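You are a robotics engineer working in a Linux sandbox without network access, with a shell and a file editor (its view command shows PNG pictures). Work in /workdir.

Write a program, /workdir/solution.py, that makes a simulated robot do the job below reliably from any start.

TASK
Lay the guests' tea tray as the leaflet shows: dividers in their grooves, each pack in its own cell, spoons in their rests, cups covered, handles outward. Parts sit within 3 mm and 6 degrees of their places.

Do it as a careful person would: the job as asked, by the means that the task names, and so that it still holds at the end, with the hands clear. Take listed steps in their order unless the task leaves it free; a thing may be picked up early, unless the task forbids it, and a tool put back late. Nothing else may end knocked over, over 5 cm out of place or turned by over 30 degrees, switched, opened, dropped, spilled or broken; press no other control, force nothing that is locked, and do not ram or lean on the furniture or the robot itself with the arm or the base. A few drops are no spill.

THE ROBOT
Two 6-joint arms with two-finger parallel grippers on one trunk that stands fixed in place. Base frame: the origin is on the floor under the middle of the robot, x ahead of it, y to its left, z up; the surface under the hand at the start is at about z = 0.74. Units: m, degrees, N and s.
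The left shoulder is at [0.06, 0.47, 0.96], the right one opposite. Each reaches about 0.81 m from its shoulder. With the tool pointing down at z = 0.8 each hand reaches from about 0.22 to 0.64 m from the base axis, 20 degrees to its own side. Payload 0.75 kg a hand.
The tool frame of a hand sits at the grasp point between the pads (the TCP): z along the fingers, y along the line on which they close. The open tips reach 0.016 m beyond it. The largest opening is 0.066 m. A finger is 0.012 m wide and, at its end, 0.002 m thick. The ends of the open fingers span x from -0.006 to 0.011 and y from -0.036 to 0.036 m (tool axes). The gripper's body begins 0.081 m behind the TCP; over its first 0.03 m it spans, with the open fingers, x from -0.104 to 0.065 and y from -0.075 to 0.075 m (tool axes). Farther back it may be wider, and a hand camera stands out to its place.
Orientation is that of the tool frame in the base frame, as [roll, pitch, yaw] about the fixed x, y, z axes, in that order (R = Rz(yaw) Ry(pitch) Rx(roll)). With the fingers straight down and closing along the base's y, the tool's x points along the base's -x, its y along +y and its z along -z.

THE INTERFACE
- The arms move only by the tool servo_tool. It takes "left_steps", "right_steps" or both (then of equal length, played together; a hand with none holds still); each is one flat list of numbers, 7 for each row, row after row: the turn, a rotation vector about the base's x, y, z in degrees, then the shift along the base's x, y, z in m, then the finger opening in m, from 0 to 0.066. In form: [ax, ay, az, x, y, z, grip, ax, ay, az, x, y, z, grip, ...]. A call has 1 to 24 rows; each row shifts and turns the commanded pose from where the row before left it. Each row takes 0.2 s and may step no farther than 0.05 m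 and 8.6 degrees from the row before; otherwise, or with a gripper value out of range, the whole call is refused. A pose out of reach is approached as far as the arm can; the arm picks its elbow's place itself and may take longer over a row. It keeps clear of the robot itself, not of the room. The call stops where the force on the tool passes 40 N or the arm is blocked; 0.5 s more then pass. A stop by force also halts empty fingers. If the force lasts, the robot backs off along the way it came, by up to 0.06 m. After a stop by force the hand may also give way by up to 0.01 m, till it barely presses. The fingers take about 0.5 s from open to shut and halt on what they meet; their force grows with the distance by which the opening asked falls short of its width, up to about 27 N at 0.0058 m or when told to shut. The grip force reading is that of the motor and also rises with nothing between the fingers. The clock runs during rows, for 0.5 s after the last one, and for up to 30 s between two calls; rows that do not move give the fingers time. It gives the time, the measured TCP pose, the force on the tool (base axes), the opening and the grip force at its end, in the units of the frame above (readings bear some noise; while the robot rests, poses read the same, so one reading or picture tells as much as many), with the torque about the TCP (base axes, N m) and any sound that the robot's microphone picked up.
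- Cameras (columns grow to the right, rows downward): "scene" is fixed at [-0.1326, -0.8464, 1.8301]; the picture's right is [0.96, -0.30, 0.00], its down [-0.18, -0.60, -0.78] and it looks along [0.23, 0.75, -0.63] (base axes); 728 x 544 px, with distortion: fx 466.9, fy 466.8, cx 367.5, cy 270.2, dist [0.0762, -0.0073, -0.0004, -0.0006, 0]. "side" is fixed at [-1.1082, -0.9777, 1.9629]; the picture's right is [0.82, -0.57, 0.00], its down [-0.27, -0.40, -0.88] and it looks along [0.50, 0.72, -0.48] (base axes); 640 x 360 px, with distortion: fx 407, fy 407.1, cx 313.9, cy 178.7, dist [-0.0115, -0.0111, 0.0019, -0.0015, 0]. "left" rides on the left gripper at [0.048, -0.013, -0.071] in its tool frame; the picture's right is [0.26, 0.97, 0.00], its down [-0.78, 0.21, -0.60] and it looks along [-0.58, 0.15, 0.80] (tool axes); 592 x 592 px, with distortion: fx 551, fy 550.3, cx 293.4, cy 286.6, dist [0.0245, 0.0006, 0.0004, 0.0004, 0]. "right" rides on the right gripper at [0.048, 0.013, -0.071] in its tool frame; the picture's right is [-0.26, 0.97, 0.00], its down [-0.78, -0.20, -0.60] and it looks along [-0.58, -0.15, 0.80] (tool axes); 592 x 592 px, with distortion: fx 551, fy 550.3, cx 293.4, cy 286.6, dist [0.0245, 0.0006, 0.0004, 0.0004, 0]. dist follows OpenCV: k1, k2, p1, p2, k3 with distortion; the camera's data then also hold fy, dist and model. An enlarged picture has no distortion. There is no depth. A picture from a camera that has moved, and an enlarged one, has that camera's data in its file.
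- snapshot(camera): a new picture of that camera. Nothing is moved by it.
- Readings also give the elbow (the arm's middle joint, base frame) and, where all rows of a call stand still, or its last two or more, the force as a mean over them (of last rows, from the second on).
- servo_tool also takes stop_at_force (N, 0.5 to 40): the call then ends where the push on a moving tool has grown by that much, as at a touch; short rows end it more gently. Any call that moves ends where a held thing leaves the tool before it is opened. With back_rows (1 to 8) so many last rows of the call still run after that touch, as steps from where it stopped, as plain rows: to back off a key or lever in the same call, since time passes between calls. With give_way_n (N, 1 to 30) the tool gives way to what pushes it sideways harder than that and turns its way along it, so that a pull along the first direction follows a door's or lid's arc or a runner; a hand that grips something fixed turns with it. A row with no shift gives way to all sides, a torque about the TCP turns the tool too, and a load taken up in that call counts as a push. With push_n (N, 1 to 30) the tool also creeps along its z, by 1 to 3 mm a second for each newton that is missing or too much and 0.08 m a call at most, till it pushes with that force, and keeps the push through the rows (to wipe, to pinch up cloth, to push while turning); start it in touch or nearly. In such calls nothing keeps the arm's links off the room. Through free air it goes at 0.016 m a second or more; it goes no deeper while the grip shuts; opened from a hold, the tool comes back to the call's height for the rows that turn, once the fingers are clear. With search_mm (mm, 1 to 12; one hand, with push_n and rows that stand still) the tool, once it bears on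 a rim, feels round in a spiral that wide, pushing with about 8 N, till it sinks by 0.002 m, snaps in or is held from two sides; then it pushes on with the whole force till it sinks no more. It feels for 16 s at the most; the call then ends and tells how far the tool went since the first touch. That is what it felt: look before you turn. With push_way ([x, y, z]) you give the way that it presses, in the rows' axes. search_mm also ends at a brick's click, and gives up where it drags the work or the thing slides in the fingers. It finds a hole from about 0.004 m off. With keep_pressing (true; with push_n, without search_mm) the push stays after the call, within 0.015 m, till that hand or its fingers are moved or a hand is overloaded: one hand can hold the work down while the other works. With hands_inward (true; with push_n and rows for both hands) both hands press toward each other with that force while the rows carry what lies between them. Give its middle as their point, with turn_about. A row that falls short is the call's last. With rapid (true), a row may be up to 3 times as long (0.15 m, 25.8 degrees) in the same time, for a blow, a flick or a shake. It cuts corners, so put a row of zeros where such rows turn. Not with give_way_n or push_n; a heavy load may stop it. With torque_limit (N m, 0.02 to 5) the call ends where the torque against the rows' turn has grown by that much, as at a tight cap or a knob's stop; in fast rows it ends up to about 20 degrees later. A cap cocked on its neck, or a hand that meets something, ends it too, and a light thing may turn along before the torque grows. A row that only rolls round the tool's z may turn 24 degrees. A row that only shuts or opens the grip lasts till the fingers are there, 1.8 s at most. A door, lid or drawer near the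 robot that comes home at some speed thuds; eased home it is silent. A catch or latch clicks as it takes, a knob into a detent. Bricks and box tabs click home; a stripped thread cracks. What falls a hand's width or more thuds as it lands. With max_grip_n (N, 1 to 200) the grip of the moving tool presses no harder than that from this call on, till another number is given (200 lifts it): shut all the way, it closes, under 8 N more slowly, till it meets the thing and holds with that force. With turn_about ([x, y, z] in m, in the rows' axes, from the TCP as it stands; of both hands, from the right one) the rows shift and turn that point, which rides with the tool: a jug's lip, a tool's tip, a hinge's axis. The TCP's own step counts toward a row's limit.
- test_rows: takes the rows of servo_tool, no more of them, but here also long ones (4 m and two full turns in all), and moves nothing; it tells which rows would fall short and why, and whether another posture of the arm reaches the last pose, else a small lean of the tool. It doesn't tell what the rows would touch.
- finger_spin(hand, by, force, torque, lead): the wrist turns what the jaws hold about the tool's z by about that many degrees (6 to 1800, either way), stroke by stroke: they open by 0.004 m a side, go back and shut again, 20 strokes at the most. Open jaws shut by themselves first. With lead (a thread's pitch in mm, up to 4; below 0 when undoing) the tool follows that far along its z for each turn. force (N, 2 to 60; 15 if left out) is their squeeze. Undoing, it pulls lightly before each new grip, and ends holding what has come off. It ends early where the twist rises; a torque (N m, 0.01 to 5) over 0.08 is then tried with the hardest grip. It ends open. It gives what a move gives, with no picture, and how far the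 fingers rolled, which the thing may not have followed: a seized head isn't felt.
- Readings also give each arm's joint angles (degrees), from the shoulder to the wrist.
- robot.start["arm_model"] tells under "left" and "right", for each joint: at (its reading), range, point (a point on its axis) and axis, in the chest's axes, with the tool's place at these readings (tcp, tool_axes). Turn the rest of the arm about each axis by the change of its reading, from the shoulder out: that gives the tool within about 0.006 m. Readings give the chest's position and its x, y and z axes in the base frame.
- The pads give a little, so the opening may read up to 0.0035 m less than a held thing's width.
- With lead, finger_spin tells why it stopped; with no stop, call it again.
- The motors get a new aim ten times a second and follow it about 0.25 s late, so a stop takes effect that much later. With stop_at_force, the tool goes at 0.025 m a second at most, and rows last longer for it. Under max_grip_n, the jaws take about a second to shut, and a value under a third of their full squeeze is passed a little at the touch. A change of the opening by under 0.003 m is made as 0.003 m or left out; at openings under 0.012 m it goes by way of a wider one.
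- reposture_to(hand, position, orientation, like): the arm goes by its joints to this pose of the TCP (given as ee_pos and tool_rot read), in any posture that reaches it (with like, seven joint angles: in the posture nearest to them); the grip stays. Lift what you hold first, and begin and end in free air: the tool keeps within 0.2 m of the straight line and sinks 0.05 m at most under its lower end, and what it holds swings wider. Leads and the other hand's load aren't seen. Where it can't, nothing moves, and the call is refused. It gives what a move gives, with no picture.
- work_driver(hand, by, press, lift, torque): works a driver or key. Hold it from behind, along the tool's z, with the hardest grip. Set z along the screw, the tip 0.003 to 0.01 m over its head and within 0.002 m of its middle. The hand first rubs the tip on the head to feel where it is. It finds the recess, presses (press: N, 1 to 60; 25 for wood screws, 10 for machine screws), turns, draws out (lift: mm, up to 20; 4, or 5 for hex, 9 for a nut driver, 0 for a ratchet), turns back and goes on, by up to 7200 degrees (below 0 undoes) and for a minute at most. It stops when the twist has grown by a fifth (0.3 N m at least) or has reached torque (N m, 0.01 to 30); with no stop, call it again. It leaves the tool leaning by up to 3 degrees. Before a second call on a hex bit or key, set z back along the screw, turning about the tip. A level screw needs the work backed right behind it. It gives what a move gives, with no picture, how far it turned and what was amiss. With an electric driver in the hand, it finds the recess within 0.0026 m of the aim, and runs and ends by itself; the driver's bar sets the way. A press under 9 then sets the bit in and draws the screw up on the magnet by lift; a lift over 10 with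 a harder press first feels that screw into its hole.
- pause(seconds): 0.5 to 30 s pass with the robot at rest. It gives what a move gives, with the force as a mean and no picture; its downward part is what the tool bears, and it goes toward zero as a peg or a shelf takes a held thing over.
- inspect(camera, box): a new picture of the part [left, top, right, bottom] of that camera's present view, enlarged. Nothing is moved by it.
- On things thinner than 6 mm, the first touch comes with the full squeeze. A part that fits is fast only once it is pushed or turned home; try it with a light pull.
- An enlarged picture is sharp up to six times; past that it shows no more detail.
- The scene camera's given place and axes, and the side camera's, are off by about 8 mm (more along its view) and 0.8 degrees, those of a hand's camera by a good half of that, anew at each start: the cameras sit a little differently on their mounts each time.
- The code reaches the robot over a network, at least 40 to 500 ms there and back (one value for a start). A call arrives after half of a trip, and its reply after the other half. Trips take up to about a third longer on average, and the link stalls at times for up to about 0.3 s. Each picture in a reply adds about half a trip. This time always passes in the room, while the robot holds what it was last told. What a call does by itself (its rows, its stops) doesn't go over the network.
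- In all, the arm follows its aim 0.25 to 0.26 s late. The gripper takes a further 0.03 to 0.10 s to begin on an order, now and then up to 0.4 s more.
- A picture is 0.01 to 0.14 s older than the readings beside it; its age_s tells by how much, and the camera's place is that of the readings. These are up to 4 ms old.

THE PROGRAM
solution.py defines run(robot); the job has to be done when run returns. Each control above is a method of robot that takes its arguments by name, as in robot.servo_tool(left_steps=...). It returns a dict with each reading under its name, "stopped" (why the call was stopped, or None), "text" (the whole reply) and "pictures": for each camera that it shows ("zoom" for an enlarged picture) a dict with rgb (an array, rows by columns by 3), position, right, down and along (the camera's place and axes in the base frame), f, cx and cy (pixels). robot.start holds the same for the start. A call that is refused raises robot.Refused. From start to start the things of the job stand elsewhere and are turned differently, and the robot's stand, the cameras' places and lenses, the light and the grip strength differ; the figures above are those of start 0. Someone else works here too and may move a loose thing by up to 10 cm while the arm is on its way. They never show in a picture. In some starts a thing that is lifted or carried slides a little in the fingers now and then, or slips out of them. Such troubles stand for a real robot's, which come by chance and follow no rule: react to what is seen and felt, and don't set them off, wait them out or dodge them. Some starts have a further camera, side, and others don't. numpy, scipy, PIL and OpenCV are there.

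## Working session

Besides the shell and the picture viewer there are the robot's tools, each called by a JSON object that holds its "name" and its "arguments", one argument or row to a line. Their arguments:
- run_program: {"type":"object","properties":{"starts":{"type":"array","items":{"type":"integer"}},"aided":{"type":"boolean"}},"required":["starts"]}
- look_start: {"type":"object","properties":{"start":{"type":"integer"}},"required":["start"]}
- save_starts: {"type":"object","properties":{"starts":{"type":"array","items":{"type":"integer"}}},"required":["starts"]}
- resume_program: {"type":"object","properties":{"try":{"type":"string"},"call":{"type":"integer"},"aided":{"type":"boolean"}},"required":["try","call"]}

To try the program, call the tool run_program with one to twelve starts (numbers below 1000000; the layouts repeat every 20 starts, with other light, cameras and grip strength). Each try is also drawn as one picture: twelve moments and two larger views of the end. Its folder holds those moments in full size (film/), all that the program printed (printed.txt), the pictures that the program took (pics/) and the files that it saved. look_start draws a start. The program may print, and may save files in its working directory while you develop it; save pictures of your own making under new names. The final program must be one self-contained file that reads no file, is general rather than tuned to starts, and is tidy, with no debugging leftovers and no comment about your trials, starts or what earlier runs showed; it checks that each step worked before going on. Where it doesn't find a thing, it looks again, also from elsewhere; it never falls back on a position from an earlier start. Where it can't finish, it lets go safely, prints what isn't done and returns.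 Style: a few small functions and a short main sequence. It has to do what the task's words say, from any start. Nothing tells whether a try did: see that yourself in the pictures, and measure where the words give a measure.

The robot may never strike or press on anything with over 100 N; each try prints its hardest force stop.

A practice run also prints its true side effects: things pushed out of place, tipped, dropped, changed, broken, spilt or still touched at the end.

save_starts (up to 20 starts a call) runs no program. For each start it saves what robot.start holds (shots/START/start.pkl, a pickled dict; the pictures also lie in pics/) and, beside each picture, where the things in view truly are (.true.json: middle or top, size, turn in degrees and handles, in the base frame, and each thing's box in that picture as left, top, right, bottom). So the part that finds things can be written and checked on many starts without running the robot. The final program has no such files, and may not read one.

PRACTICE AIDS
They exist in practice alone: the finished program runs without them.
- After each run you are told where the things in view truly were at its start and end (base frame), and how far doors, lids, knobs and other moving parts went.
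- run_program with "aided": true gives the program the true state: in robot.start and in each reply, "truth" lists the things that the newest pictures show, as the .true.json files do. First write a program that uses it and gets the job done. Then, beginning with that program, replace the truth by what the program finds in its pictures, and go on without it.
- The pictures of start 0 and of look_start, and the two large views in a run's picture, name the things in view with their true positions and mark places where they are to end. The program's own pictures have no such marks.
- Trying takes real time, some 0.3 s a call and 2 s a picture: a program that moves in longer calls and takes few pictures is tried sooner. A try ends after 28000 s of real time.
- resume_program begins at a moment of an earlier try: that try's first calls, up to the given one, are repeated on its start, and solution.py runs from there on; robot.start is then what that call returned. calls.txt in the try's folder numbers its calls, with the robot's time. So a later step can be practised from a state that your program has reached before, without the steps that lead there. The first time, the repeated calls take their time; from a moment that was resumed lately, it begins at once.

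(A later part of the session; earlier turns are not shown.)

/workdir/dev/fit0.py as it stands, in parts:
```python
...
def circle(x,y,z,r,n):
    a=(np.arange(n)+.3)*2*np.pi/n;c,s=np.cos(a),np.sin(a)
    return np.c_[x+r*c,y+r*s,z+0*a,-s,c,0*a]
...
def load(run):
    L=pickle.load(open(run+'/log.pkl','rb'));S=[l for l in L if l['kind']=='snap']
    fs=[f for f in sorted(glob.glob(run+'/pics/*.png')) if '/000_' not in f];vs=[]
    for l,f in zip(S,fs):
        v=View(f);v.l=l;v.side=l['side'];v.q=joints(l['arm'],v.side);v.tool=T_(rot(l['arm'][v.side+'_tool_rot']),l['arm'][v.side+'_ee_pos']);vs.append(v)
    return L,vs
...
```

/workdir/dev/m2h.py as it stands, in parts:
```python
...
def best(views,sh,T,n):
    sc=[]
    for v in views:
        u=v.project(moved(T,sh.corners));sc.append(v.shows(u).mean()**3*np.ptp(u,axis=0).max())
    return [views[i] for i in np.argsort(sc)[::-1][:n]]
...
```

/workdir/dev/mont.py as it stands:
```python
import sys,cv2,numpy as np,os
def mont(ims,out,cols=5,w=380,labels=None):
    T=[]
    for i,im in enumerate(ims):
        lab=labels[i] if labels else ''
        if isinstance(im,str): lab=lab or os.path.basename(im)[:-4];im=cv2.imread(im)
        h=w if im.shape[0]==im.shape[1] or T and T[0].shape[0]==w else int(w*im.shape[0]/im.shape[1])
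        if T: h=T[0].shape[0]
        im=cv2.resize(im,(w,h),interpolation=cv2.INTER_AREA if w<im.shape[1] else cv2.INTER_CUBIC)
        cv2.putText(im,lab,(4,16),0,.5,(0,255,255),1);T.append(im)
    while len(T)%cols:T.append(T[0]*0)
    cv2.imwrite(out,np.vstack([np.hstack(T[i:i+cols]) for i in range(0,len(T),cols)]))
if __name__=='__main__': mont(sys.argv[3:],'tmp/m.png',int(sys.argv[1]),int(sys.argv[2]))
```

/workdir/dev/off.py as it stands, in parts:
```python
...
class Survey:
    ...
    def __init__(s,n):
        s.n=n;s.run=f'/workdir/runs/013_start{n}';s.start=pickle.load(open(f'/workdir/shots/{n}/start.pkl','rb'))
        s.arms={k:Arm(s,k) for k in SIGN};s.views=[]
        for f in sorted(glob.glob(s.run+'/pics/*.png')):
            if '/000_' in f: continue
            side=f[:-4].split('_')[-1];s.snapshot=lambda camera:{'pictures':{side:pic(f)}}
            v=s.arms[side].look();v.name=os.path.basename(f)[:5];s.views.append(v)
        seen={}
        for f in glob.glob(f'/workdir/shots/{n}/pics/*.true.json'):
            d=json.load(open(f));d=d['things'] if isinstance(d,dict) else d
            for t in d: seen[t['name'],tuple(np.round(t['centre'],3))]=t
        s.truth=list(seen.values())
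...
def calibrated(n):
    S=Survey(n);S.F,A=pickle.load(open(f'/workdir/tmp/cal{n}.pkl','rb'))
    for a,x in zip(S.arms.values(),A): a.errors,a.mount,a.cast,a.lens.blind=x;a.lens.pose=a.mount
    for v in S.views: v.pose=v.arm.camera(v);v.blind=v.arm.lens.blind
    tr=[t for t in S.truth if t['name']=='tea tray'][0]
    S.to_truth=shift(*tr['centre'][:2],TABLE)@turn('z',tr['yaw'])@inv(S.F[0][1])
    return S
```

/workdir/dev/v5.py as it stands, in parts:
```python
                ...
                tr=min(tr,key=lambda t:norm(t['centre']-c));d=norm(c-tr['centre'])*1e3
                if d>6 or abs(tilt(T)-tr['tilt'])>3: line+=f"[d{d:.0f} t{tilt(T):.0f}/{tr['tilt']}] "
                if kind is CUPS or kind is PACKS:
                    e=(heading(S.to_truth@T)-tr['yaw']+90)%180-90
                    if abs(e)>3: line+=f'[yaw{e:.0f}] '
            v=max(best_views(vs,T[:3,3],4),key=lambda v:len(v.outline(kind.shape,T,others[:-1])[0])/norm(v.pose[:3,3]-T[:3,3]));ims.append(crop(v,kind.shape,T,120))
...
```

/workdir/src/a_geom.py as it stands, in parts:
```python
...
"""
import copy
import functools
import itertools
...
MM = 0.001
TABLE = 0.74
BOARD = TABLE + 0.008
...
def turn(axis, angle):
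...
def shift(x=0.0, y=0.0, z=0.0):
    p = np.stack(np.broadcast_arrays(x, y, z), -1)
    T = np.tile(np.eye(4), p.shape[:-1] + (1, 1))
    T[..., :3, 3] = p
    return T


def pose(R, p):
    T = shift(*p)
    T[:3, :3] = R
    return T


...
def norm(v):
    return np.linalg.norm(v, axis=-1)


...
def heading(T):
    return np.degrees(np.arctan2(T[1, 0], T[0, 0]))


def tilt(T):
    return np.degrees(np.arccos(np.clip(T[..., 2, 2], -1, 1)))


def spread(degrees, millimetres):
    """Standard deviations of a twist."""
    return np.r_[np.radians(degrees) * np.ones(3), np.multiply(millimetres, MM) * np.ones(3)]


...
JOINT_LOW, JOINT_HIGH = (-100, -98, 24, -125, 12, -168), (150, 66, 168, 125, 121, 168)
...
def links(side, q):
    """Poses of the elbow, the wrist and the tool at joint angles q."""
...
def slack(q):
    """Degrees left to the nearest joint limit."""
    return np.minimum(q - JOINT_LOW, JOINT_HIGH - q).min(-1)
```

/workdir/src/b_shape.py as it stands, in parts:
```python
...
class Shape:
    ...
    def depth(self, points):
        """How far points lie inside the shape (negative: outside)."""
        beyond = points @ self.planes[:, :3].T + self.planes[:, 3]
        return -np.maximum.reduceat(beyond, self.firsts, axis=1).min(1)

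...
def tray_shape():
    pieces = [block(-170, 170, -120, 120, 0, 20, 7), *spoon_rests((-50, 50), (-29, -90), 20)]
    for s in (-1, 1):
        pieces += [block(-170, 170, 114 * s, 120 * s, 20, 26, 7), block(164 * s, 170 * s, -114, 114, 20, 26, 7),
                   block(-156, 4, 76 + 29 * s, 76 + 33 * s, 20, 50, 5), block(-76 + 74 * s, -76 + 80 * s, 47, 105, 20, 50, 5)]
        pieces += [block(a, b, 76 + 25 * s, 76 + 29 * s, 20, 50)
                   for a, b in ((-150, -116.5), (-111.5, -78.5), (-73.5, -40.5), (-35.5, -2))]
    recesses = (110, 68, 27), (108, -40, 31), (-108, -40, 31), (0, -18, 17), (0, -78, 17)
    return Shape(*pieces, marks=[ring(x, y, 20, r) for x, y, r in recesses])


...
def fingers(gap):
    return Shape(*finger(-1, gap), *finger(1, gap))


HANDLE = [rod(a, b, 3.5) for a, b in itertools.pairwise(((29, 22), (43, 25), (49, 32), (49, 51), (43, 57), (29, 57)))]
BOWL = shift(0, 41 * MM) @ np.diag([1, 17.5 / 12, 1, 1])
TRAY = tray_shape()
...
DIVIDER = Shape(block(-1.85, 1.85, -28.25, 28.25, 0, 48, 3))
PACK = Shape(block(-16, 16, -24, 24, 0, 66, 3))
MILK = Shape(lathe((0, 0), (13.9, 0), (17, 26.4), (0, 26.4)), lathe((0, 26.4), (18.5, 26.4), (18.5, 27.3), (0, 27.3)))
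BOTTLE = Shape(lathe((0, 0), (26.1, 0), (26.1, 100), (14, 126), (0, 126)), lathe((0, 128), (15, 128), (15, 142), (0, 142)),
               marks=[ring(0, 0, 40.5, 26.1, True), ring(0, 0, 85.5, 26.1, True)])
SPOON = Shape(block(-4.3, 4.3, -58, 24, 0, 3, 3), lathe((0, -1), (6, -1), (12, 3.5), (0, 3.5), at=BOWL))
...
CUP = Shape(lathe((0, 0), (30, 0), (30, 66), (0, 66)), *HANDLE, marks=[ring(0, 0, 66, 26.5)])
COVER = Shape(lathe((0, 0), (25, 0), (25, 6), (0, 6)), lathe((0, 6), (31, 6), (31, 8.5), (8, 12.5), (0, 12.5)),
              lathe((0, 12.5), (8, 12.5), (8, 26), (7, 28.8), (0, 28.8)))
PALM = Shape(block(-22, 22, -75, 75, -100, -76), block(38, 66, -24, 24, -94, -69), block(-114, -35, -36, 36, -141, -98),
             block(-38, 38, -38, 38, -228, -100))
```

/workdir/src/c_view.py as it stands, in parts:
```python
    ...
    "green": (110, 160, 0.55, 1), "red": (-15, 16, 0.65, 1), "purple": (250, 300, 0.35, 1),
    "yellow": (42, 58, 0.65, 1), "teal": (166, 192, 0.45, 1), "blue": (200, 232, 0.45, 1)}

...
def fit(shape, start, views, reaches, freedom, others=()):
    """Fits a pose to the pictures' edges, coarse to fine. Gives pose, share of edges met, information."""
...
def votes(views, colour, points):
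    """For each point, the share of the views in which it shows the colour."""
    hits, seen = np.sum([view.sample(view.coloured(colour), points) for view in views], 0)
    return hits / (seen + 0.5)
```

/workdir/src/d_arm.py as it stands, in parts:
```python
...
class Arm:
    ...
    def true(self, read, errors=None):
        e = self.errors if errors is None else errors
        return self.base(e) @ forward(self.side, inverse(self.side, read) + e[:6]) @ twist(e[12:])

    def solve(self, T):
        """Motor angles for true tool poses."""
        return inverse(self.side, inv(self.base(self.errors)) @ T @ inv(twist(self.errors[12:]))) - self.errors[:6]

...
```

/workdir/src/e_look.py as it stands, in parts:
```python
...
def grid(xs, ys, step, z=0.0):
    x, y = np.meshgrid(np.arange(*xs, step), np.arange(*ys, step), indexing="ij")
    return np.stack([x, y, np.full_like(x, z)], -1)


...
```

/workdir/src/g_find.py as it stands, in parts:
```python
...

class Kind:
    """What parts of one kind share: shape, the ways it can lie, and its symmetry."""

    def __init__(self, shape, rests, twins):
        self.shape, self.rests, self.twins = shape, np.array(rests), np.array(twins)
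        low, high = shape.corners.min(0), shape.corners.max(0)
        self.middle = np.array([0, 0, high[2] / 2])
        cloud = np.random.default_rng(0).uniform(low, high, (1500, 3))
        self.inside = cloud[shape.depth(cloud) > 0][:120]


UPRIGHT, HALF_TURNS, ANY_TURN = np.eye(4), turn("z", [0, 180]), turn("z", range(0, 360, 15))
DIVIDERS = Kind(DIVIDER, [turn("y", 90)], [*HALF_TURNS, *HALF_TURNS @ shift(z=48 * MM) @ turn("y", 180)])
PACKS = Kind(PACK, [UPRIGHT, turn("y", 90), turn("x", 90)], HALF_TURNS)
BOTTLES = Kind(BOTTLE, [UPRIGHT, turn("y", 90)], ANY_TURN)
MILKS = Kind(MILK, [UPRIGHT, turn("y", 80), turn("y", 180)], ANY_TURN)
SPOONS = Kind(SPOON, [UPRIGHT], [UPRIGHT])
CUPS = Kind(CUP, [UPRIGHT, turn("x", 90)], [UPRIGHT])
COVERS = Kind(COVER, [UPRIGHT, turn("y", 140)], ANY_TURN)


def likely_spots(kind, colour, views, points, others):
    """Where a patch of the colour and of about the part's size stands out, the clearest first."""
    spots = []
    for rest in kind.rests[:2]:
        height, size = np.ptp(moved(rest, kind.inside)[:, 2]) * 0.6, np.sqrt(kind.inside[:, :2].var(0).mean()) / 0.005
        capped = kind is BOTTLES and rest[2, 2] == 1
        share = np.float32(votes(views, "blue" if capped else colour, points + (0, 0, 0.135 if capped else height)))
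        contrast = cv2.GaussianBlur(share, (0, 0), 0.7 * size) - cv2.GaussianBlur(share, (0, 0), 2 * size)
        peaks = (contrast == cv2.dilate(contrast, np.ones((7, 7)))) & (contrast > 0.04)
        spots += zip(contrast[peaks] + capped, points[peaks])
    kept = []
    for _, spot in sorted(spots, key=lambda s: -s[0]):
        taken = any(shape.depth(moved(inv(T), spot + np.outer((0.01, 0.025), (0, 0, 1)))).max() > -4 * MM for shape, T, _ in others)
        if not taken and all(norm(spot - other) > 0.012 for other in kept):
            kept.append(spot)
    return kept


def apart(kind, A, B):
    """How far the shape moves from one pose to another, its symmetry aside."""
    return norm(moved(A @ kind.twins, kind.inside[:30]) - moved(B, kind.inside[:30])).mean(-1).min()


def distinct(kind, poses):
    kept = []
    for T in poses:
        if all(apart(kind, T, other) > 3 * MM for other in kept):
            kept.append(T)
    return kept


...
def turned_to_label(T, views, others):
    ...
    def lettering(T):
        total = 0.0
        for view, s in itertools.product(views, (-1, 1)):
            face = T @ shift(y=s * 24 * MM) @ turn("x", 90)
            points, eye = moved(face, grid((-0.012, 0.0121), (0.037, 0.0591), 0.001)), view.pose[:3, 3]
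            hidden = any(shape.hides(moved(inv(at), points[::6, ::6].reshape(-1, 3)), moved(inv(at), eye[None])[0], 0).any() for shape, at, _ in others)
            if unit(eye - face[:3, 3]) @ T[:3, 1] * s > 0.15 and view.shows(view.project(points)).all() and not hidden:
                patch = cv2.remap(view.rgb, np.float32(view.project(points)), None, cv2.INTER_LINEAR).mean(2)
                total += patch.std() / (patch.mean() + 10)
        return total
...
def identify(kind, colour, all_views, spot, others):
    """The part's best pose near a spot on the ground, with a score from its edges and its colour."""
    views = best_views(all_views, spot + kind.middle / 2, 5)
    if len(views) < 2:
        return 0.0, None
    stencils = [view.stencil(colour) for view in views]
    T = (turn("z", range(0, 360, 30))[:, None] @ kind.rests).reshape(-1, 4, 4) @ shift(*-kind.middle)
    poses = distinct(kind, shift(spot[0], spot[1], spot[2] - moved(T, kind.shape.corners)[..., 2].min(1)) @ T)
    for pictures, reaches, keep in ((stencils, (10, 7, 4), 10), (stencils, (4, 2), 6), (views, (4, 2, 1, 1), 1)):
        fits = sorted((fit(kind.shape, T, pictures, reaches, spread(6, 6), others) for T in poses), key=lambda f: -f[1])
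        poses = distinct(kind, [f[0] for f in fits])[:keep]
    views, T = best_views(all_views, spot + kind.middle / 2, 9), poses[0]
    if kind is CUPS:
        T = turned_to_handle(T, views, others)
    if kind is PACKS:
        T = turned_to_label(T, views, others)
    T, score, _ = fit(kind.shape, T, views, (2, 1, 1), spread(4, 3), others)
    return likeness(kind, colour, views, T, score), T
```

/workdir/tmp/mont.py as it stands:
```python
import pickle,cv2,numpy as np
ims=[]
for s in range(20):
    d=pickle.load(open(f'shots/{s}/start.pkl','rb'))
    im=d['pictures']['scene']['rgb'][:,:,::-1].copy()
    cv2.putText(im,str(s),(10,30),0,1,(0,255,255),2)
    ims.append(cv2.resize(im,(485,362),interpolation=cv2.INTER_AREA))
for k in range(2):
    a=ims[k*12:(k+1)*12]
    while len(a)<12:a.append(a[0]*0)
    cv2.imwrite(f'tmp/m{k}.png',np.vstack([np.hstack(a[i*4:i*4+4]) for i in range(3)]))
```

View /workdir/tmp/m.png

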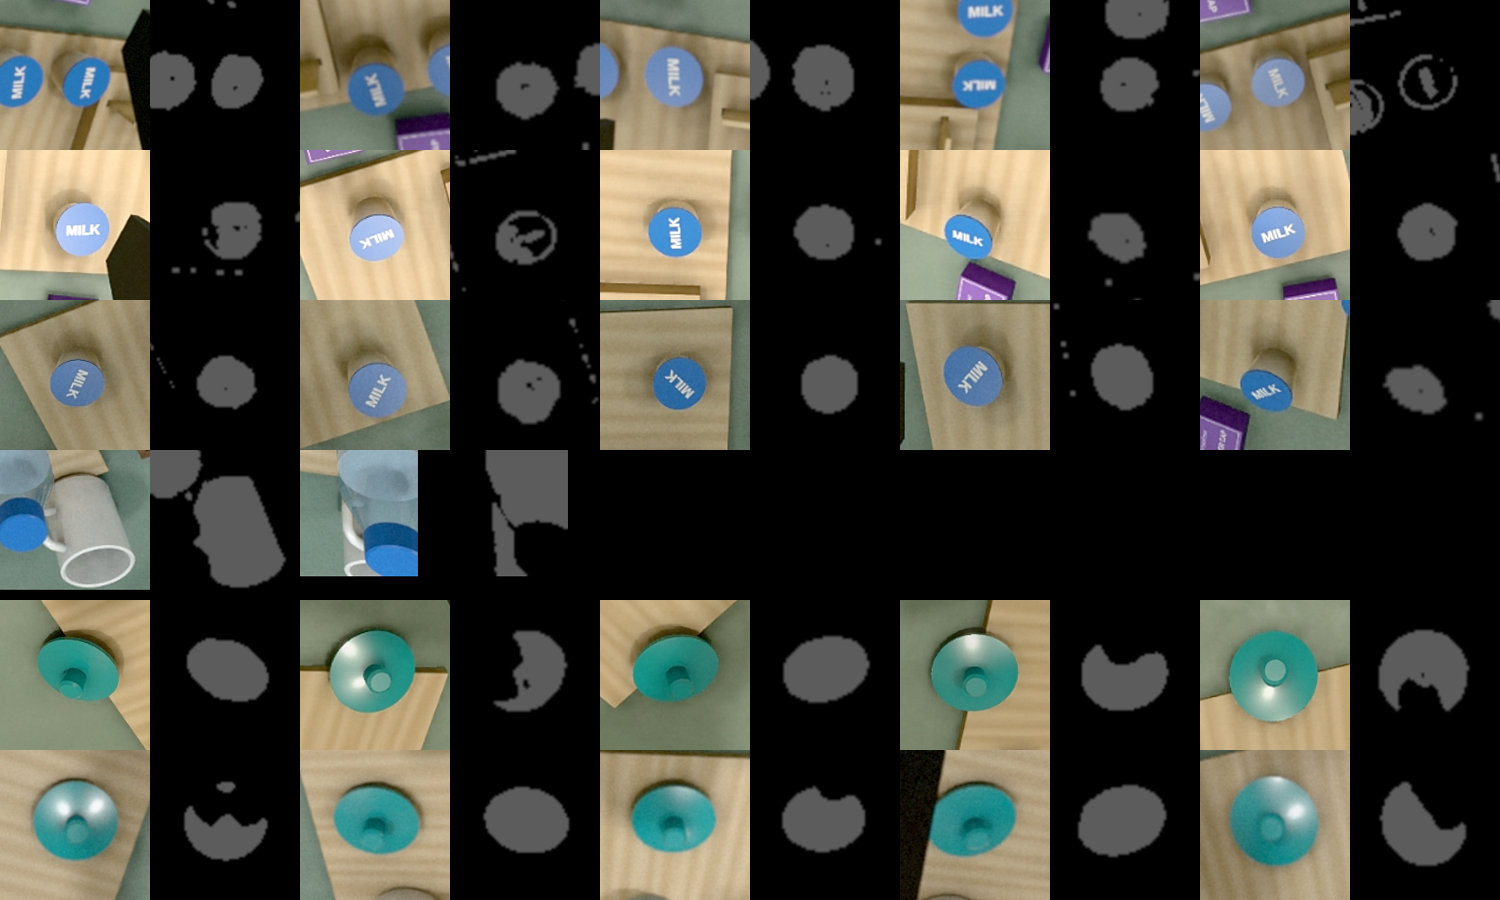

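```bash
cd /workdir; python - <<'E'
s=open('src/c_view.py').read()
s=s.replace('"teal": (166, 192, 0.45, 1), "blue": (200, 232, 0.45, 1)','"teal": (160, 192, 0.25, 1), "blue": (203, 245, 0.28, 1)')
open('src/c_view.py','w').write(s)
s=open('src/g_find.py').read()
s=s.replace('''        capped = kind is BOTTLES and rest[2, 2] == 1
        share = np.float32(votes(views, "blue" if capped else colour, points + (0, 0, 0.135 if capped else height)))
''','''        capped = colour == "blue and white" and rest[2, 2] == 1
        share = np.float32(votes(views, "blue" if capped else colour, points + (0, 0, 2 * kind.middle[2] if capped else height)))
''').replace("spots += zip(contrast[peaks] + capped, points[peaks])","spots += zip(contrast[peaks] * (1 + capped), points[peaks])")
s=s.replace('''    for pictures, reaches, keep in ((stencils, (10, 7, 4), 10), (stencils, (4, 2), 6), (views, (4, 2, 1, 1), 1)):
        fits = sorted((fit(kind.shape, T, pictures, reaches, spread(6, 6), others) for T in poses), key=lambda f: -f[1])
        poses = distinct(kind, [f[0] for f in fits])[:keep]
''','''    plain = fit(kind.shape, poses[0], views, (8, 6, 4), spread(4, 6), others)[0]
    for pictures, reaches, keep in ((stencils, (10, 7, 4), 10), (stencils, (4, 2), 6), (views, (4, 2, 1, 1), 1)):
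        fits = sorted((fit(kind.shape, T, pictures, reaches, spread(6, 6), others) for T in poses), key=lambda f: -f[1])
        poses = distinct(kind, [f[0] for f in fits])[:keep] + [plain]
''')
s=s.replace("total += patch.std() / (patch.mean() + 10)","total += (patch - cv2.blur(patch, (7, 1))).std() / (patch.mean() + 10)")
open('src/g_find.py','w').write(s)
E
sed -i "s/if d>6 or/if d>(12 if kind is CUPS else 6) or/; s/if abs(e)>3:/if abs(e)>3 and tilt(T)<45:/" dev/v5.py
rm -f tmp/m.png; python dev/v5.py 0 1 2 3 4 5 7 11 13 15 18 2>&1 | sed 's/sp0.*dv0\... //' | tail -34
```

```text
0: | gre 0.58 | bre 0.57 | cof 0.63 | sug 0.62 | cov 0.52 0.51 | bot 0.50 | tea 0.62 (0.18) 0.56 | mil 0.65 0.67  13s
1: | gre 0.68 | bre 0.59 | cof (0.23) 0.69 | sug 0.67 | cov 0.56 0.57 | bot 0.49 | tea 0.62 (0.14) 0.60 | mil 0.60 0.53  14s
2: | gre 0.65 | bre 0.68 | cof 0.69 | sug 0.64 | cov 0.47 0.44 | bot 0.43 | tea (0.08) 0.49 (0.10) 0.55 | mil 0.69 (0.19) 0.63  15s
3: | gre 0.70 | bre 0.69 | cof 0.67 | sug 0.67 | cov 0.59 0.63 | bot 0.53 | tea 0.67 0.65 | mil 0.67 0.67  13s
4: | gre 0.41 | bre 0.46 | cof 0.62 | sug 0.57 | cov 0.55 0.52 | bot 0.51 | tea (0.14) 0.51 (0.00) 0.63 | mil 0.62 0.59  13s
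5: | gre 0.50 | bre 0.53 | cof 0.64 | sug 0.60 | cov 0.59 0.64 | bot 0.55 | tea 0.65 0.61 | mil 0.67 (0.24) (0.11) 0.57  14s
7: | gre 0.49 | bre 0.58 | cof 0.63 | sug 0.63 | cov 0.53 0.52 | bot 0.46 | tea 0.60 (0.07) 0.61 | mil 0.65 0.61  14s
11: | gre 0.60 | bre 0.61 | cof 0.58 | sug 0.64 | cov 0.51 0.58 | bot 0.55 | tea (0.11) 0.60 (0.32) (0.14) (0.07) (0.35) (0.00) (0.23) MISSING | mil 0.66 0.66  15s
13: | gre 0.59 | bre 0.64 | cof 0.66 | sug 0.68 | cov 0.45 0.49 | bot 0.44 | tea 0.68 0.59 | mil 0.67 0.63  12s
15: | gre 0.61 | bre 0.64 | cof 0.68 | sug 0.63 | cov 0.62 0.64 | bot 0.56 | tea 0.62 0.71 [yaw-3] | mil 0.62 0.64  12s
18: | gre 0.62 | bre 0.70 | cof 0.63 | sug 0.58 | cov 0.63 0.65 | bot 0.56 | tea 0.64 0.61 | mil 0.64 (0.24) (0.22) (0.31) (0.10) (0.08) (0.00) MISSING  15s
```

```bash
cd /workdir
cat > dev/v7.py <<'E'
import off;from off import *
names={}
for n in range(20):
    for f in glob.glob(f'shots/{n}/pics/*.true.json'):
        d=json.load(open(f));d=d['things'] if isinstance(d,dict) else d
        for t in d: names.setdefault(t['name'],{})[n]=t
for k,v in names.items():
    if not any(w in k for w in('pack','divider','cup','milk','spoon','tray')): print(k,len(v),[(n,t['centre'],t['size'],t['yaw'],t['tilt']) for n,t in list(v.items())[:2]])
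ims=[]
for n in (0,4,5,11,15,18):
    S=calibrated(n);vs=S.views
    P=grid((.18,.8),(-.58,.72),.0021,.74)[::-1,::-1]
    im=np.uint8(255*np.dstack([votes(vs,'white',P),votes(vs,'table',P),votes(vs,'wood',P)]));cv2.putText(im,str(n),(3,18),0,.6,(0,255,255),2);ims.append(im)
cv2.imwrite('tmp/m.png',np.vstack([np.hstack(ims[i:i+2]) for i in range(0,6,2)]))
E
rm -f tmp/m.png; python dev/v7.py 2>&1 | tail
```

```text
sealed water bottle 1 [(6, [0.443, -0.161, 0.819], [0.052, 0.052, 0.142], -97.0, 0)]
```

View /workdir/tmp/m.png

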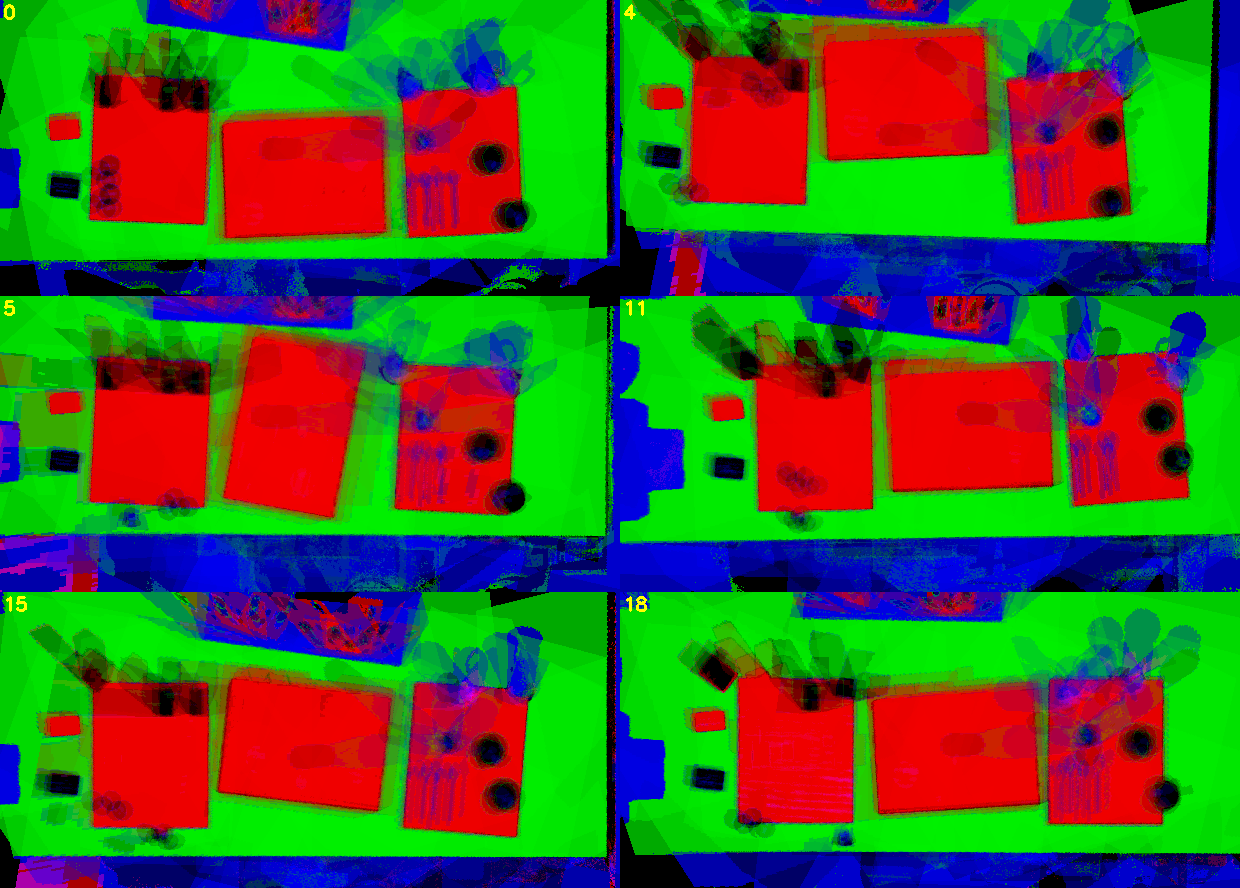

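```bash
cd /workdir; cat > src/h_plan.py <<'E'


# ---------------------------------------------------------------- grips, obstacles and plans

PINCH = np.array([4.5, 0, 8]) * MM
BACK, SPARE, CARRY_COST = 0.07, 11, 4.0
MARGINS = (1, 3, 6, 10, 16)


def skin(hulls, step):
    """Points spread over the surfaces of convex pieces."""
    points = []
    for hull in hulls:
        planes = ConvexHull(hull).equations
        axes = [np.linspace(a, b, int((b - a) / step) + 2) for a, b in zip(hull.min(0), hull.max(0))]
        p = np.stack(np.meshgrid(*axes), -1).reshape(-1, 3)
        p = p[abs((p @ planes[:, :3].T + planes[:, 3]).max(1)) < 0.7 * step]
        for _ in range(3):
            beyond = p @ planes[:, :3].T + planes[:, 3]
            p = p - planes[beyond.argmax(1), :3] * beyond.max(1)[:, None]
        points.append(p)
    return np.vstack(points)


@functools.cache
def hand(gap):
    """Points on the hand with its fingers this many millimetres apart."""
    hulls = fingers(gap).hulls
    return np.vstack([skin(hulls[::2], 6 * MM), skin(hulls[1::2], 14 * MM), skin(PALM.hulls, 22 * MM)])


def opening(width):
    return min(66, round(width + SPARE))


@functools.cache
def grips(kind):
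    """Tool poses in the part's frame at which the hand clears the part, with their widths and costs."""
    rows = []
    for (width, azimuths, point, cost), lean in itertools.product(kind.holds, range(-80, 81, 8)):
        for azimuth in azimuths:
            G = shift(*np.multiply(point, MM)) @ turn("z", azimuth) @ turn("y", 180 + lean) @ shift(*-PINCH)
            points = hand(opening(width))
            if (kind.shape.depth(moved(G, points)) < np.where(points[:, 2] > -0.04, -1 * MM, -5 * MM)).all():
                rows.append((G, width, cost))
    return [np.array(column) for column in zip(*rows)]


def cells(points):
    return np.clip((points[..., :2] - np.array(AREA)[:, 0]) / MM, 0, np.ptp(AREA, axis=1) / MM - 2).round().astype(np.int32)


def paint(heights, things):
    for hull in sorted((moved(T, hull) for shape, T in things for hull in shape.hulls), key=lambda h: h[:, 2].max()):
        cv2.fillConvexPoly(heights, cv2.convexHull(cells(hull)[:, ::-1]), hull[:, 2].max())
    return heights


def disc(radius):
    return cv2.getStructuringElement(cv2.MORPH_ELLIPSE, (2 * radius + 1,) * 2)


def bare_ground(views, things):
    """Heights without the job's things: whatever else is not seen to be table counts as an obstacle."""
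    points = grid(*AREA, 4 * MM, TABLE)
    size = np.round(np.ptp(AREA, axis=1)[::-1] / MM).astype(int)
    unknown = cv2.resize(np.float32(votes(views, "table", points)), size) < 0.2
    known = cv2.dilate(paint(np.zeros(unknown.shape, np.float32), things), disc(12)) > 0
    rise = np.interp(AREA[0][0] + np.arange(size[1]) * MM, (0.28, 0.33, 0.7, 0.8), (0.005, 0.022, 0.022, 0.12))
    return np.float32(TABLE + rise[:, None] * cv2.morphologyEx(np.uint8(unknown & ~known), cv2.MORPH_OPEN, disc(7)))


class Terrain:
    """The heights of all that stands on the table, and the same grown by each margin."""

    def __init__(self, ground, things):
        self.heights = paint(ground.copy(), things)
        self.grown = np.array([cv2.dilate(self.heights, disc(m)) + np.float32(m * MM) for m in MARGINS])

    def clear(self, points, level):
        at = cells(points)
        return (points[..., 2] > self.grown[level, at[..., 0], at[..., 1]]).all(-1)

    def crowding(self, tools, points):
        """The cost of the hand's nearness to other things; its tips may come nearest."""
        level, cost = np.digitize(-points[:, 2], (0.0, 0.05)), np.zeros(len(tools))
        for first in range(0, len(tools), 200):
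            body = moved(tools[first:first + 200], points)
            passed = sum(self.clear(body, level + k) for k in range(3))
            cost[first:first + 200] = np.array([np.inf, 1.2, 0.3, 0])[passed]
        return cost

    def level_spots(self, tray, radius):
        """Places where a part of this radius can stand for a while."""
        heights = self.heights[::3, ::3].copy()
        for x, y, r in RECESSES:
            cv2.circle(heights, cells(moved(tray, np.array([[x, y, 0]]) * MM))[0, ::-1] // 3, r // 3 + 1, 0, -1)
        low, high = cv2.erode(heights, disc(radius // 3 + 2)), cv2.dilate(heights, disc(radius // 3 + 3))
        level = (high - low < MM) & (abs(high[..., None] - (TABLE, BOARD, TABLE + 0.02)) < 0.5 * MM).any(-1)
        points = np.c_[np.argwhere(level) * 3 * MM + np.array(AREA)[:, 0], high[level]]
        points = points[(points[:, 0] > 0.26) & (points[:, 0] < 0.6) & (abs(points[:, 1]) < 0.5)]
        spots = []
        while len(points) and len(spots) < 40:
            spots.append(points[norm(points[:, :2] - (0.3, 0)).argmin()])
            points = points[norm(points - spots[-1]) > 0.025 + 0.15 * abs(spots[-1][1])]
        return shift(*np.reshape(spots, (-1, 3)).T)


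def reach_cost(arm, tools):
    """The cost of the arm's posture at each tool pose: infinite where it cannot work there."""
    lean, q = 180 - tilt(tools), arm.solve(tools)
    room = np.min([slack(q), slack(arm.solve(tools @ shift(z=-BACK))), slack(arm.solve(shift(z=0.05) @ tools)) + 4], 0)
    cost = (lean / 35) ** 2 + 8 / (np.maximum(room, 0) + 2) + (q[..., 3] / 90) ** 2 + 0.4 * (q[..., 5] / 120) ** 2
    return np.where((room > 1) & (lean < 62), cost, np.inf)


def grip_costs(arm, kind, poses, terrain):
    """The cost of each grip of each of a part's symmetric twins at each pose."""
    holds, widths, costs = grips(kind)
    tools = poses[:, None, None] @ kind.twins[:, None] @ holds
    cost = np.array([reach_cost(arm, T) for T in tools]) + costs
    for width in set(widths):
        open_to = np.isfinite(cost) & (widths == width)
        cost[open_to] += terrain.crowding(tools[open_to], hand(opening(width)))
    return cost


Carry = collections.namedtuple("Carry", "cost arm start grip width end final")


def plan_carry(arms, kind, start, goal, stops, terrain):
    """The first carry on the cheapest way to the goal, which may lead over stops to change grip or hand."""
    poses = np.array([start, goal, *stops])
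    costs = np.array([grip_costs(arm, kind, poses, terrain) for arm in arms])
    ends, to_go = costs.min(2), np.where(np.arange(len(poses)) == 1, 0, np.inf)
    for _ in range(2):
        onward = (ends + to_go[:, None]).min(1, keepdims=True)
        to_go[2:] = (ends + onward).min((0, 2))[2:] + CARRY_COST
    total = ends[:, :1] + ends + to_go[:, None]
    a, s, g = np.unravel_index(total.argmin(), total.shape)
    first, last = (poses[k] @ kind.twins[costs[a, k, :, g].argmin()] for k in (0, s))
    return Carry(total.min(), arms[a], first, grips(kind)[0][g], grips(kind)[1][g], last, s == 1)


def route(arm, goal, terrain, body):
    """Joint waypoints to a tool pose: up as far as need be, across, and down."""
    last = arm.solve(goal)
    for up, down in sorted(itertools.product((0, 0.03, 0.06, 0.1, 0.14, 0.19), repeat=2), key=sum):
        corners = [np.clip(arm.solve(shift(z=dz) @ T), np.add(JOINT_LOW, 2), np.add(JOINT_HIGH, -2)) for dz, T in ((up, arm.tool), (down, goal))]
        elbow, wrist, read = links(arm.side, np.linspace(*corners, 30))
        forearm = np.linspace(elbow[:, :3, 3], wrist[:, :3, 3], 20, axis=1) - (0, 0, 0.035)
        points = np.hstack([moved(arm.true(read), body), forearm])
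        if terrain.clear(points - (0, 0, 0.008), -1).all():
            break
    return corners[:up > 0] + corners[1:][:down > 0] + [last]
E
python - <<'E'
s=open('src/a_geom.py').read()
s=s.replace("import copy\n","import collections\nimport copy\n")
open('src/a_geom.py','w').write(s)
s=open('src/b_shape.py').read()
s=s.replace("    recesses = (110, 68, 27), (108, -40, 31), (-108, -40, 31), (0, -18, 17), (0, -78, 17)\n","").replace("in recesses]","in RECESSES]")
s=s.replace("HANDLE = [rod","RECESSES = (110, 68, 27), (108, -40, 31), (-108, -40, 31), (0, -18, 17), (0, -78, 17)\nHANDLE = [rod")
open('src/b_shape.py','w').write(s)
s=open('src/g_find.py').read()
i=s.index('class Kind');j=s.index('def likely_spots')
s=s[:i]+'''class Kind:
    """What parts of one kind share.

    rests: the ways it can lie. twins: its symmetry. squeeze: the grip's force. rim: how far it goes into its place.
    holds: grips as width, headings of the closing line, the point pinched (millimetres) and a cost.
    """

    def __init__(self, shape, rests, twins, squeeze, rim, holds):
        self.shape, self.rests, self.twins = shape, np.array(rests), np.array(twins)
        self.squeeze, self.rim, self.holds = squeeze, rim * MM, holds
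        low, high = shape.corners.min(0), shape.corners.max(0)
        self.middle = np.array([0, 0, high[2] / 2])
        cloud = np.random.default_rng(0).uniform(low, high, (1500, 3))
        self.inside = cloud[shape.depth(cloud) > 0][:120]


UPRIGHT, HALF_TURNS, ANY_TURN = np.eye(4), turn("z", [0, 180]), turn("z", range(0, 360, 15))
DIVIDERS = Kind(DIVIDER, [turn("y", 90)], [*HALF_TURNS, *HALF_TURNS @ shift(z=48 * MM) @ turn("y", 180)], 27, 30,
                [(56.5, [0], (0, 0, 41), 0), (56.5, [0], (0, 0, 44), 0.5)])
PACKS = Kind(PACK, [UPRIGHT, turn("y", 90), turn("x", 90)], HALF_TURNS, 20, 48,
             [(48, [0], (0, 0, 50), 0), (48, [0], (0, 0, 58), 0.3), (32, [90], (0, 0, 52), 1), (32, [90], (0, 0, 60), 1.3)])
BOTTLES = Kind(BOTTLE, [UPRIGHT, turn("y", 90)], ANY_TURN, 27, 10, [(52.2, [0], (0, 0, 85), 0), (30, [0], (0, 0, 135), 2)])
MILKS = Kind(MILK, [UPRIGHT, turn("y", 80), turn("y", 180)], ANY_TURN, 14, 8, [(36, [0], (0, 0, 19), 0), (36, [0], (0, 0, 23), 0.4)])
SPOONS = Kind(SPOON, [UPRIGHT], [UPRIGHT], 27, 6,
              [(8.6, [90, 270], (0, y, 3), cost) for y, cost in ((0, 0), (-10, 0.2), (-22, 0.8))])
CUPS = Kind(CUP, [UPRIGHT, turn("x", 90)], [UPRIGHT], 27, 10, [(60, range(0, 360, 15), (0, 0, 52), 0)])
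COVERS = Kind(COVER, [UPRIGHT, turn("y", 140)], ANY_TURN, 27, 6, [(16, [0], (0, 0, 22), 0), (16, [0], (0, 0, 25), 0.5)])


'''+s[j:]
open('src/g_find.py','w').write(s)
E
cat > dev/p1.py <<'E'
import off;from off import *
t=time.time()
KN={'spoon':SPOONS,'divider':DIVIDERS,'green':PACKS,'breakfast':PACKS,'coffee pack':PACKS,'sugar':PACKS,'cover':COVERS,'bottle':BOTTLES,'tea cup':CUPS,'milk':MILKS}
for k in set(KN.values()): print(len(grips(k)[0]),end=' ')
print(len(hand(40)),time.time()-t)
def P(x,y,z,yaw=0): return shift(x*MM,y*MM,z*MM)@turn('z',yaw)
GO=[('divider',P(x,76,20)) for x in(-38,-76,-114)]+[(n,P(x,76,20)) for n,x in(('sugar',-19),('coffee pack',-57),('breakfast',-95),('green',-133))]+[('bottle',P(110,68,10))]+[('milk',P(0,y,12)) for y in(-18,-78)]+[('spoon',P(x,-45.5,32)) for x in(-50,50)]+[('tea cup',P(-108,-40,10,180)),('tea cup',P(108,-40,10))]+[('cover',P(x,-40,70)) for x in(-108,108)]
for n in map(int,sys.argv[2:]):
    S=calibrated(n);found=pickle.load(open(f'tmp/found{n}.pkl','rb'));arms=list(S.arms.values());t=time.time()
    ground=bare_ground(S.views,S.F+[(KN[a].shape,T) for a,T in found])
    tray=S.F[0][1].copy();tray[0,3]=min(tray[0,3],float(sys.argv[1]));F=[(TRAY,tray)]+S.F[1:];todo=list(found);done=[];line=f'{n} ({tray[0,3]:.2f},{tray[1,3]:.2f},{heading(tray):.0f}) '
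    for name,G in GO:
        kind=KN[name];best=None
        for i,(a,T) in enumerate(todo):
            if a!=name: continue
            ter=Terrain(ground,F+[(KN[b].shape,U) for j,(b,U) in enumerate(todo) if j!=i]+done)
            c=plan_carry(arms,kind,T,tray@G,[],ter)
            if c.cost>CARRY_COST+1.5:
                if kind in(SPOONS,DIVIDERS): stops=[tray@g for b,g in GO if b==name and all(norm((tray@g)[:3,3]-U[:3,3])>.01 for _,U in done)]
                else:
                    stops=ter.level_spots(tray,int(norm(kind.shape.corners[:,:2]).max()/MM) if kind is not CUPS else 33)
                    if len(kind.twins)<5: stops=(stops[:14 if kind is CUPS else 40,None]@turn('z',range(0,360//len(kind.twins),30))).reshape(-1,4,4)
                c=plan_carry(arms,kind,T,tray@G,stops,ter)
            if best is None or c.cost<best[0].cost: best=c,i
        if best is None: line+=f'{name[:3]}:? ';continue
        c,i=best;line+=f"{name[:3]}:{c.cost:.1f}{c.arm.side[0]}{'' if c.final else '*'}{180-tilt(c.end@c.grip):.0f} ";todo.pop(i);done.append((kind.shape,tray@G))
    print(line,f'{time.time()-t:.0f}s')
E
python dev/p1.py 0.9 0 1 2 3 4 5 2>&1 | tail -12
```

```text
42 84 42 42 106 42 346 938 0.24266600608825684
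0 (0.43,0.08,92) div:1.0l0 div:1.2l0 div:1.4l8 sug:0.9l0 cof:1.0l0 bre:1.1l8 gre:1.4l8 bot:4.7r40 mil:1.0l0 mil:1.5l8 spo:infl*79 spo:infl*79 tea:1.4r24 tea:14.0r*40 cov:1.0r8 cov:infl*81  6s
1 (0.41,0.10,-90) div:1.1l0 div:1.1l0 div:1.1l0 sug:infl*10 cof:infl*10 bre:0.7l8 gre:1.0l8 bot:1.2r16 mil:1.0l0 mil:8.8l56 spo:7.4r*8 spo:2.2r8 tea:12.1r*0 tea:2.2r16 cov:6.9r48 cov:0.6r0  14s
2 (0.47,0.13,-96) div:1.5l0 div:1.3l0 div:1.3l0 sug:1.4l8 cof:1.1l0 bre:1.0l0 gre:1.0l0 bot:2.8r32 mil:1.2l8 mil:4.7l40 spo:infl*79 spo:infl*79 tea:6.1r*16 tea:2.1r24 cov:5.3r*8 cov:1.5r16  12s
3 (0.49,0.03,178) div:infl*80 div:infl*80 div:infl*78 sug:6.7l*8 cof:7.9l*0 bre:10.0l*0 gre:infl*80 bot:0.6r8 mil:2.0l16 mil:6.1l48 spo:infl*79 spo:infl*80 tea:11.2r*32 tea:2.4r16 cov:11.4r*32 cov:1.6r16  22s
4 (0.59,0.12,-88) div:infl*80 div:infl*80 div:infl*80 sug:12.4l*0 cof:infl*80 bre:infl*88 gre:infl*91 bot:13.5r*8 mil:1.7l16 mil:1.3l8 spo:infl*79 spo:infl*79 tea:5.7r*8 tea:4.7r40 cov:5.6r*8 cov:3.5r32  25s
5 (0.52,0.11,-11) div:1.1l0 div:1.0l0 div:1.0l0 sug:1.1l0 cof:1.2l8 bre:1.1l8 gre:1.1l8 bot:6.7r*8 mil:1.8l8 mil:15.3l*56 spo:4.6r32 spo:infl*80 tea:6.0r*8 tea:16.9r*48 cov:1.9r24 cov:9.1r*0  18s
```

```bash
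cd /workdir; python dev/p1.py 0.37 0 1 2 11 15 2>&1 | tail -5;  python dev/p1.py 0.41 3 5 7 2>&1 | tail -3; python - <<'E'
import sys;sys.path.insert(0,'dev')
from off import *
for n in range(20):
    seen={}
    for f in glob.glob(f'shots/{n}/pics/*.true.json'):
        d=json.load(open(f));d=d['things'] if isinstance(d,dict) else d
        for t in d: seen[t['name'],tuple(t['centre'])]=t
    for t in seen.values():
        if t['tilt']>45 and 'pack' in t['name']:
            r=np.array(t['centre'][:2])-(.06,.47);print(n,t['name'][:5],t['centre'],t['yaw'],'dist %.3f dir %.0f'%(norm(r),np.degrees(np.arctan2(r[1],r[0]))))
for n in (1,13,18):
    for a,T in pickle.load(open(f'tmp/found{n}.pkl','rb')):
        if tilt(T)>45: print(n,a,T[:3,3],'top dir %.0f'%np.degrees(np.arctan2(T[1,2],T[0,2])),T[2,:3])
E
```

```text
0 (0.37,0.08,92) div:1.0l0 div:1.0l0 div:1.2l0 sug:0.8l0 cof:0.9l0 bre:0.9l0 gre:1.1l8 bot:3.8r32 mil:0.9l0 mil:1.1l0 spo:3.6r16 spo:infl*79 tea:1.4r24 tea:10.0r*40 cov:0.7r8 cov:8.7r56  5s
1 (0.37,0.10,-90) div:1.0l0 div:1.1l0 div:1.1l0 sug:infl*10 cof:infl*10 bre:0.7l8 gre:0.9l8 bot:0.8r8 mil:1.0l0 mil:8.8l56 spo:7.0r*8 spo:1.8r8 tea:6.6r48 tea:0.8r8 cov:5.8r40 cov:0.6r0  14s
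2 (0.37,0.13,-96) div:1.1l0 div:1.1l0 div:1.1l0 sug:0.9l0 cof:0.8l0 bre:1.0l8 gre:0.8l0 bot:1.1r16 mil:1.0l8 mil:4.7l40 spo:9.8r*24 spo:4.6r24 tea:11.8r*40 tea:1.5r16 cov:13.8r*32 cov:0.7r0  9s
11 (0.37,-0.02,-88) div:1.4l8 div:1.2l0 div:1.1l0 sug:1.6l8 cof:8.6l*16 bre:1.2l8 gre:1.1l8 bot:0.6r0 mil:1.3l0 mil:1.8l16 spo:1.4r0 spo:1.3r8 tea:1.5r16 tea:? cov:1.3r16 cov:0.4r0  4s
15 (0.37,0.08,-97) div:1.1l0 div:1.1l0 div:1.1l0 sug:0.9l0 cof:0.9l0 bre:2.3l24 gre:0.8l0 bot:0.7r8 mil:1.0l0 mil:1.6l24 spo:6.9r*8 spo:1.7r8 tea:5.5r48 tea:1.3r0 cov:5.2r40 cov:0.5r0  6s
3 (0.41,0.03,178) div:4.3l32 div:7.2l48 div:infl*80 sug:3.2l24 cof:5.4l32 bre:6.7l*0 gre:7.5l*0 bot:0.5r0 mil:1.2l0 mil:6.0l48 spo:9.2r*16 spo:3.8r16 tea:5.8r40 tea:2.7r8 cov:4.4r40 cov:1.1r8  15s
5 (0.41,0.11,-11) div:0.9l0 div:1.0l0 div:1.0l0 sug:1.0l0 cof:1.2l8 bre:1.2l8 gre:1.2l8 bot:5.6r*8 mil:1.0l0 mil:14.0l*56 spo:1.9r16 spo:3.7r24 tea:2.6r8 tea:9.1r56 cov:1.1r8 cov:2.5r32  12s
7 (0.41,-0.01,-176) div:infl*80 div:infl*80 div:infl*79 sug:6.1l*8 cof:7.0l*16 bre:6.1l*8 gre:7.4l*8 bot:0.4r0 mil:1.4l8 mil:1.0l0 spo:7.7r32 spo:3.8r0 tea:3.6r32 tea:1.1r0 cov:3.2r32 cov:0.7r0  10s
1 coffe [0.651, 0.257, 0.756] -101.0 dist 0.628 dir -20
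1 sugar [0.665, 0.416, 0.756] 161.0 dist 0.607 dir -5
10 green [0.658, 0.273, 0.756] 166.0 dist 0.630 dir -18
12 break [0.608, 0.595, 0.756] -68.0 dist 0.562 dir 13
13 break [0.664, 0.49, 0.756] 178.0 dist 0.604 dir 2
18 break [0.619, 0.519, 0.756] 52.0 dist 0.561 dir 5
1 coffee pack [0.61  0.267 0.756] top dir -8 [-1.    -0.001  0.005]
1 sugar [0.623 0.429 0.756] top dir -12 [-1.     0.005  0.007]
1 milk [0.281 0.39  0.754] top dir 176 [-0.986  0.033  0.166]
13 breakfast [0.629 0.497 0.756] top dir -1 [-1.     0.005 -0.005]
18 breakfast [0.608 0.488 0.756] top dir 52 [-1.    -0.005  0.008]
```

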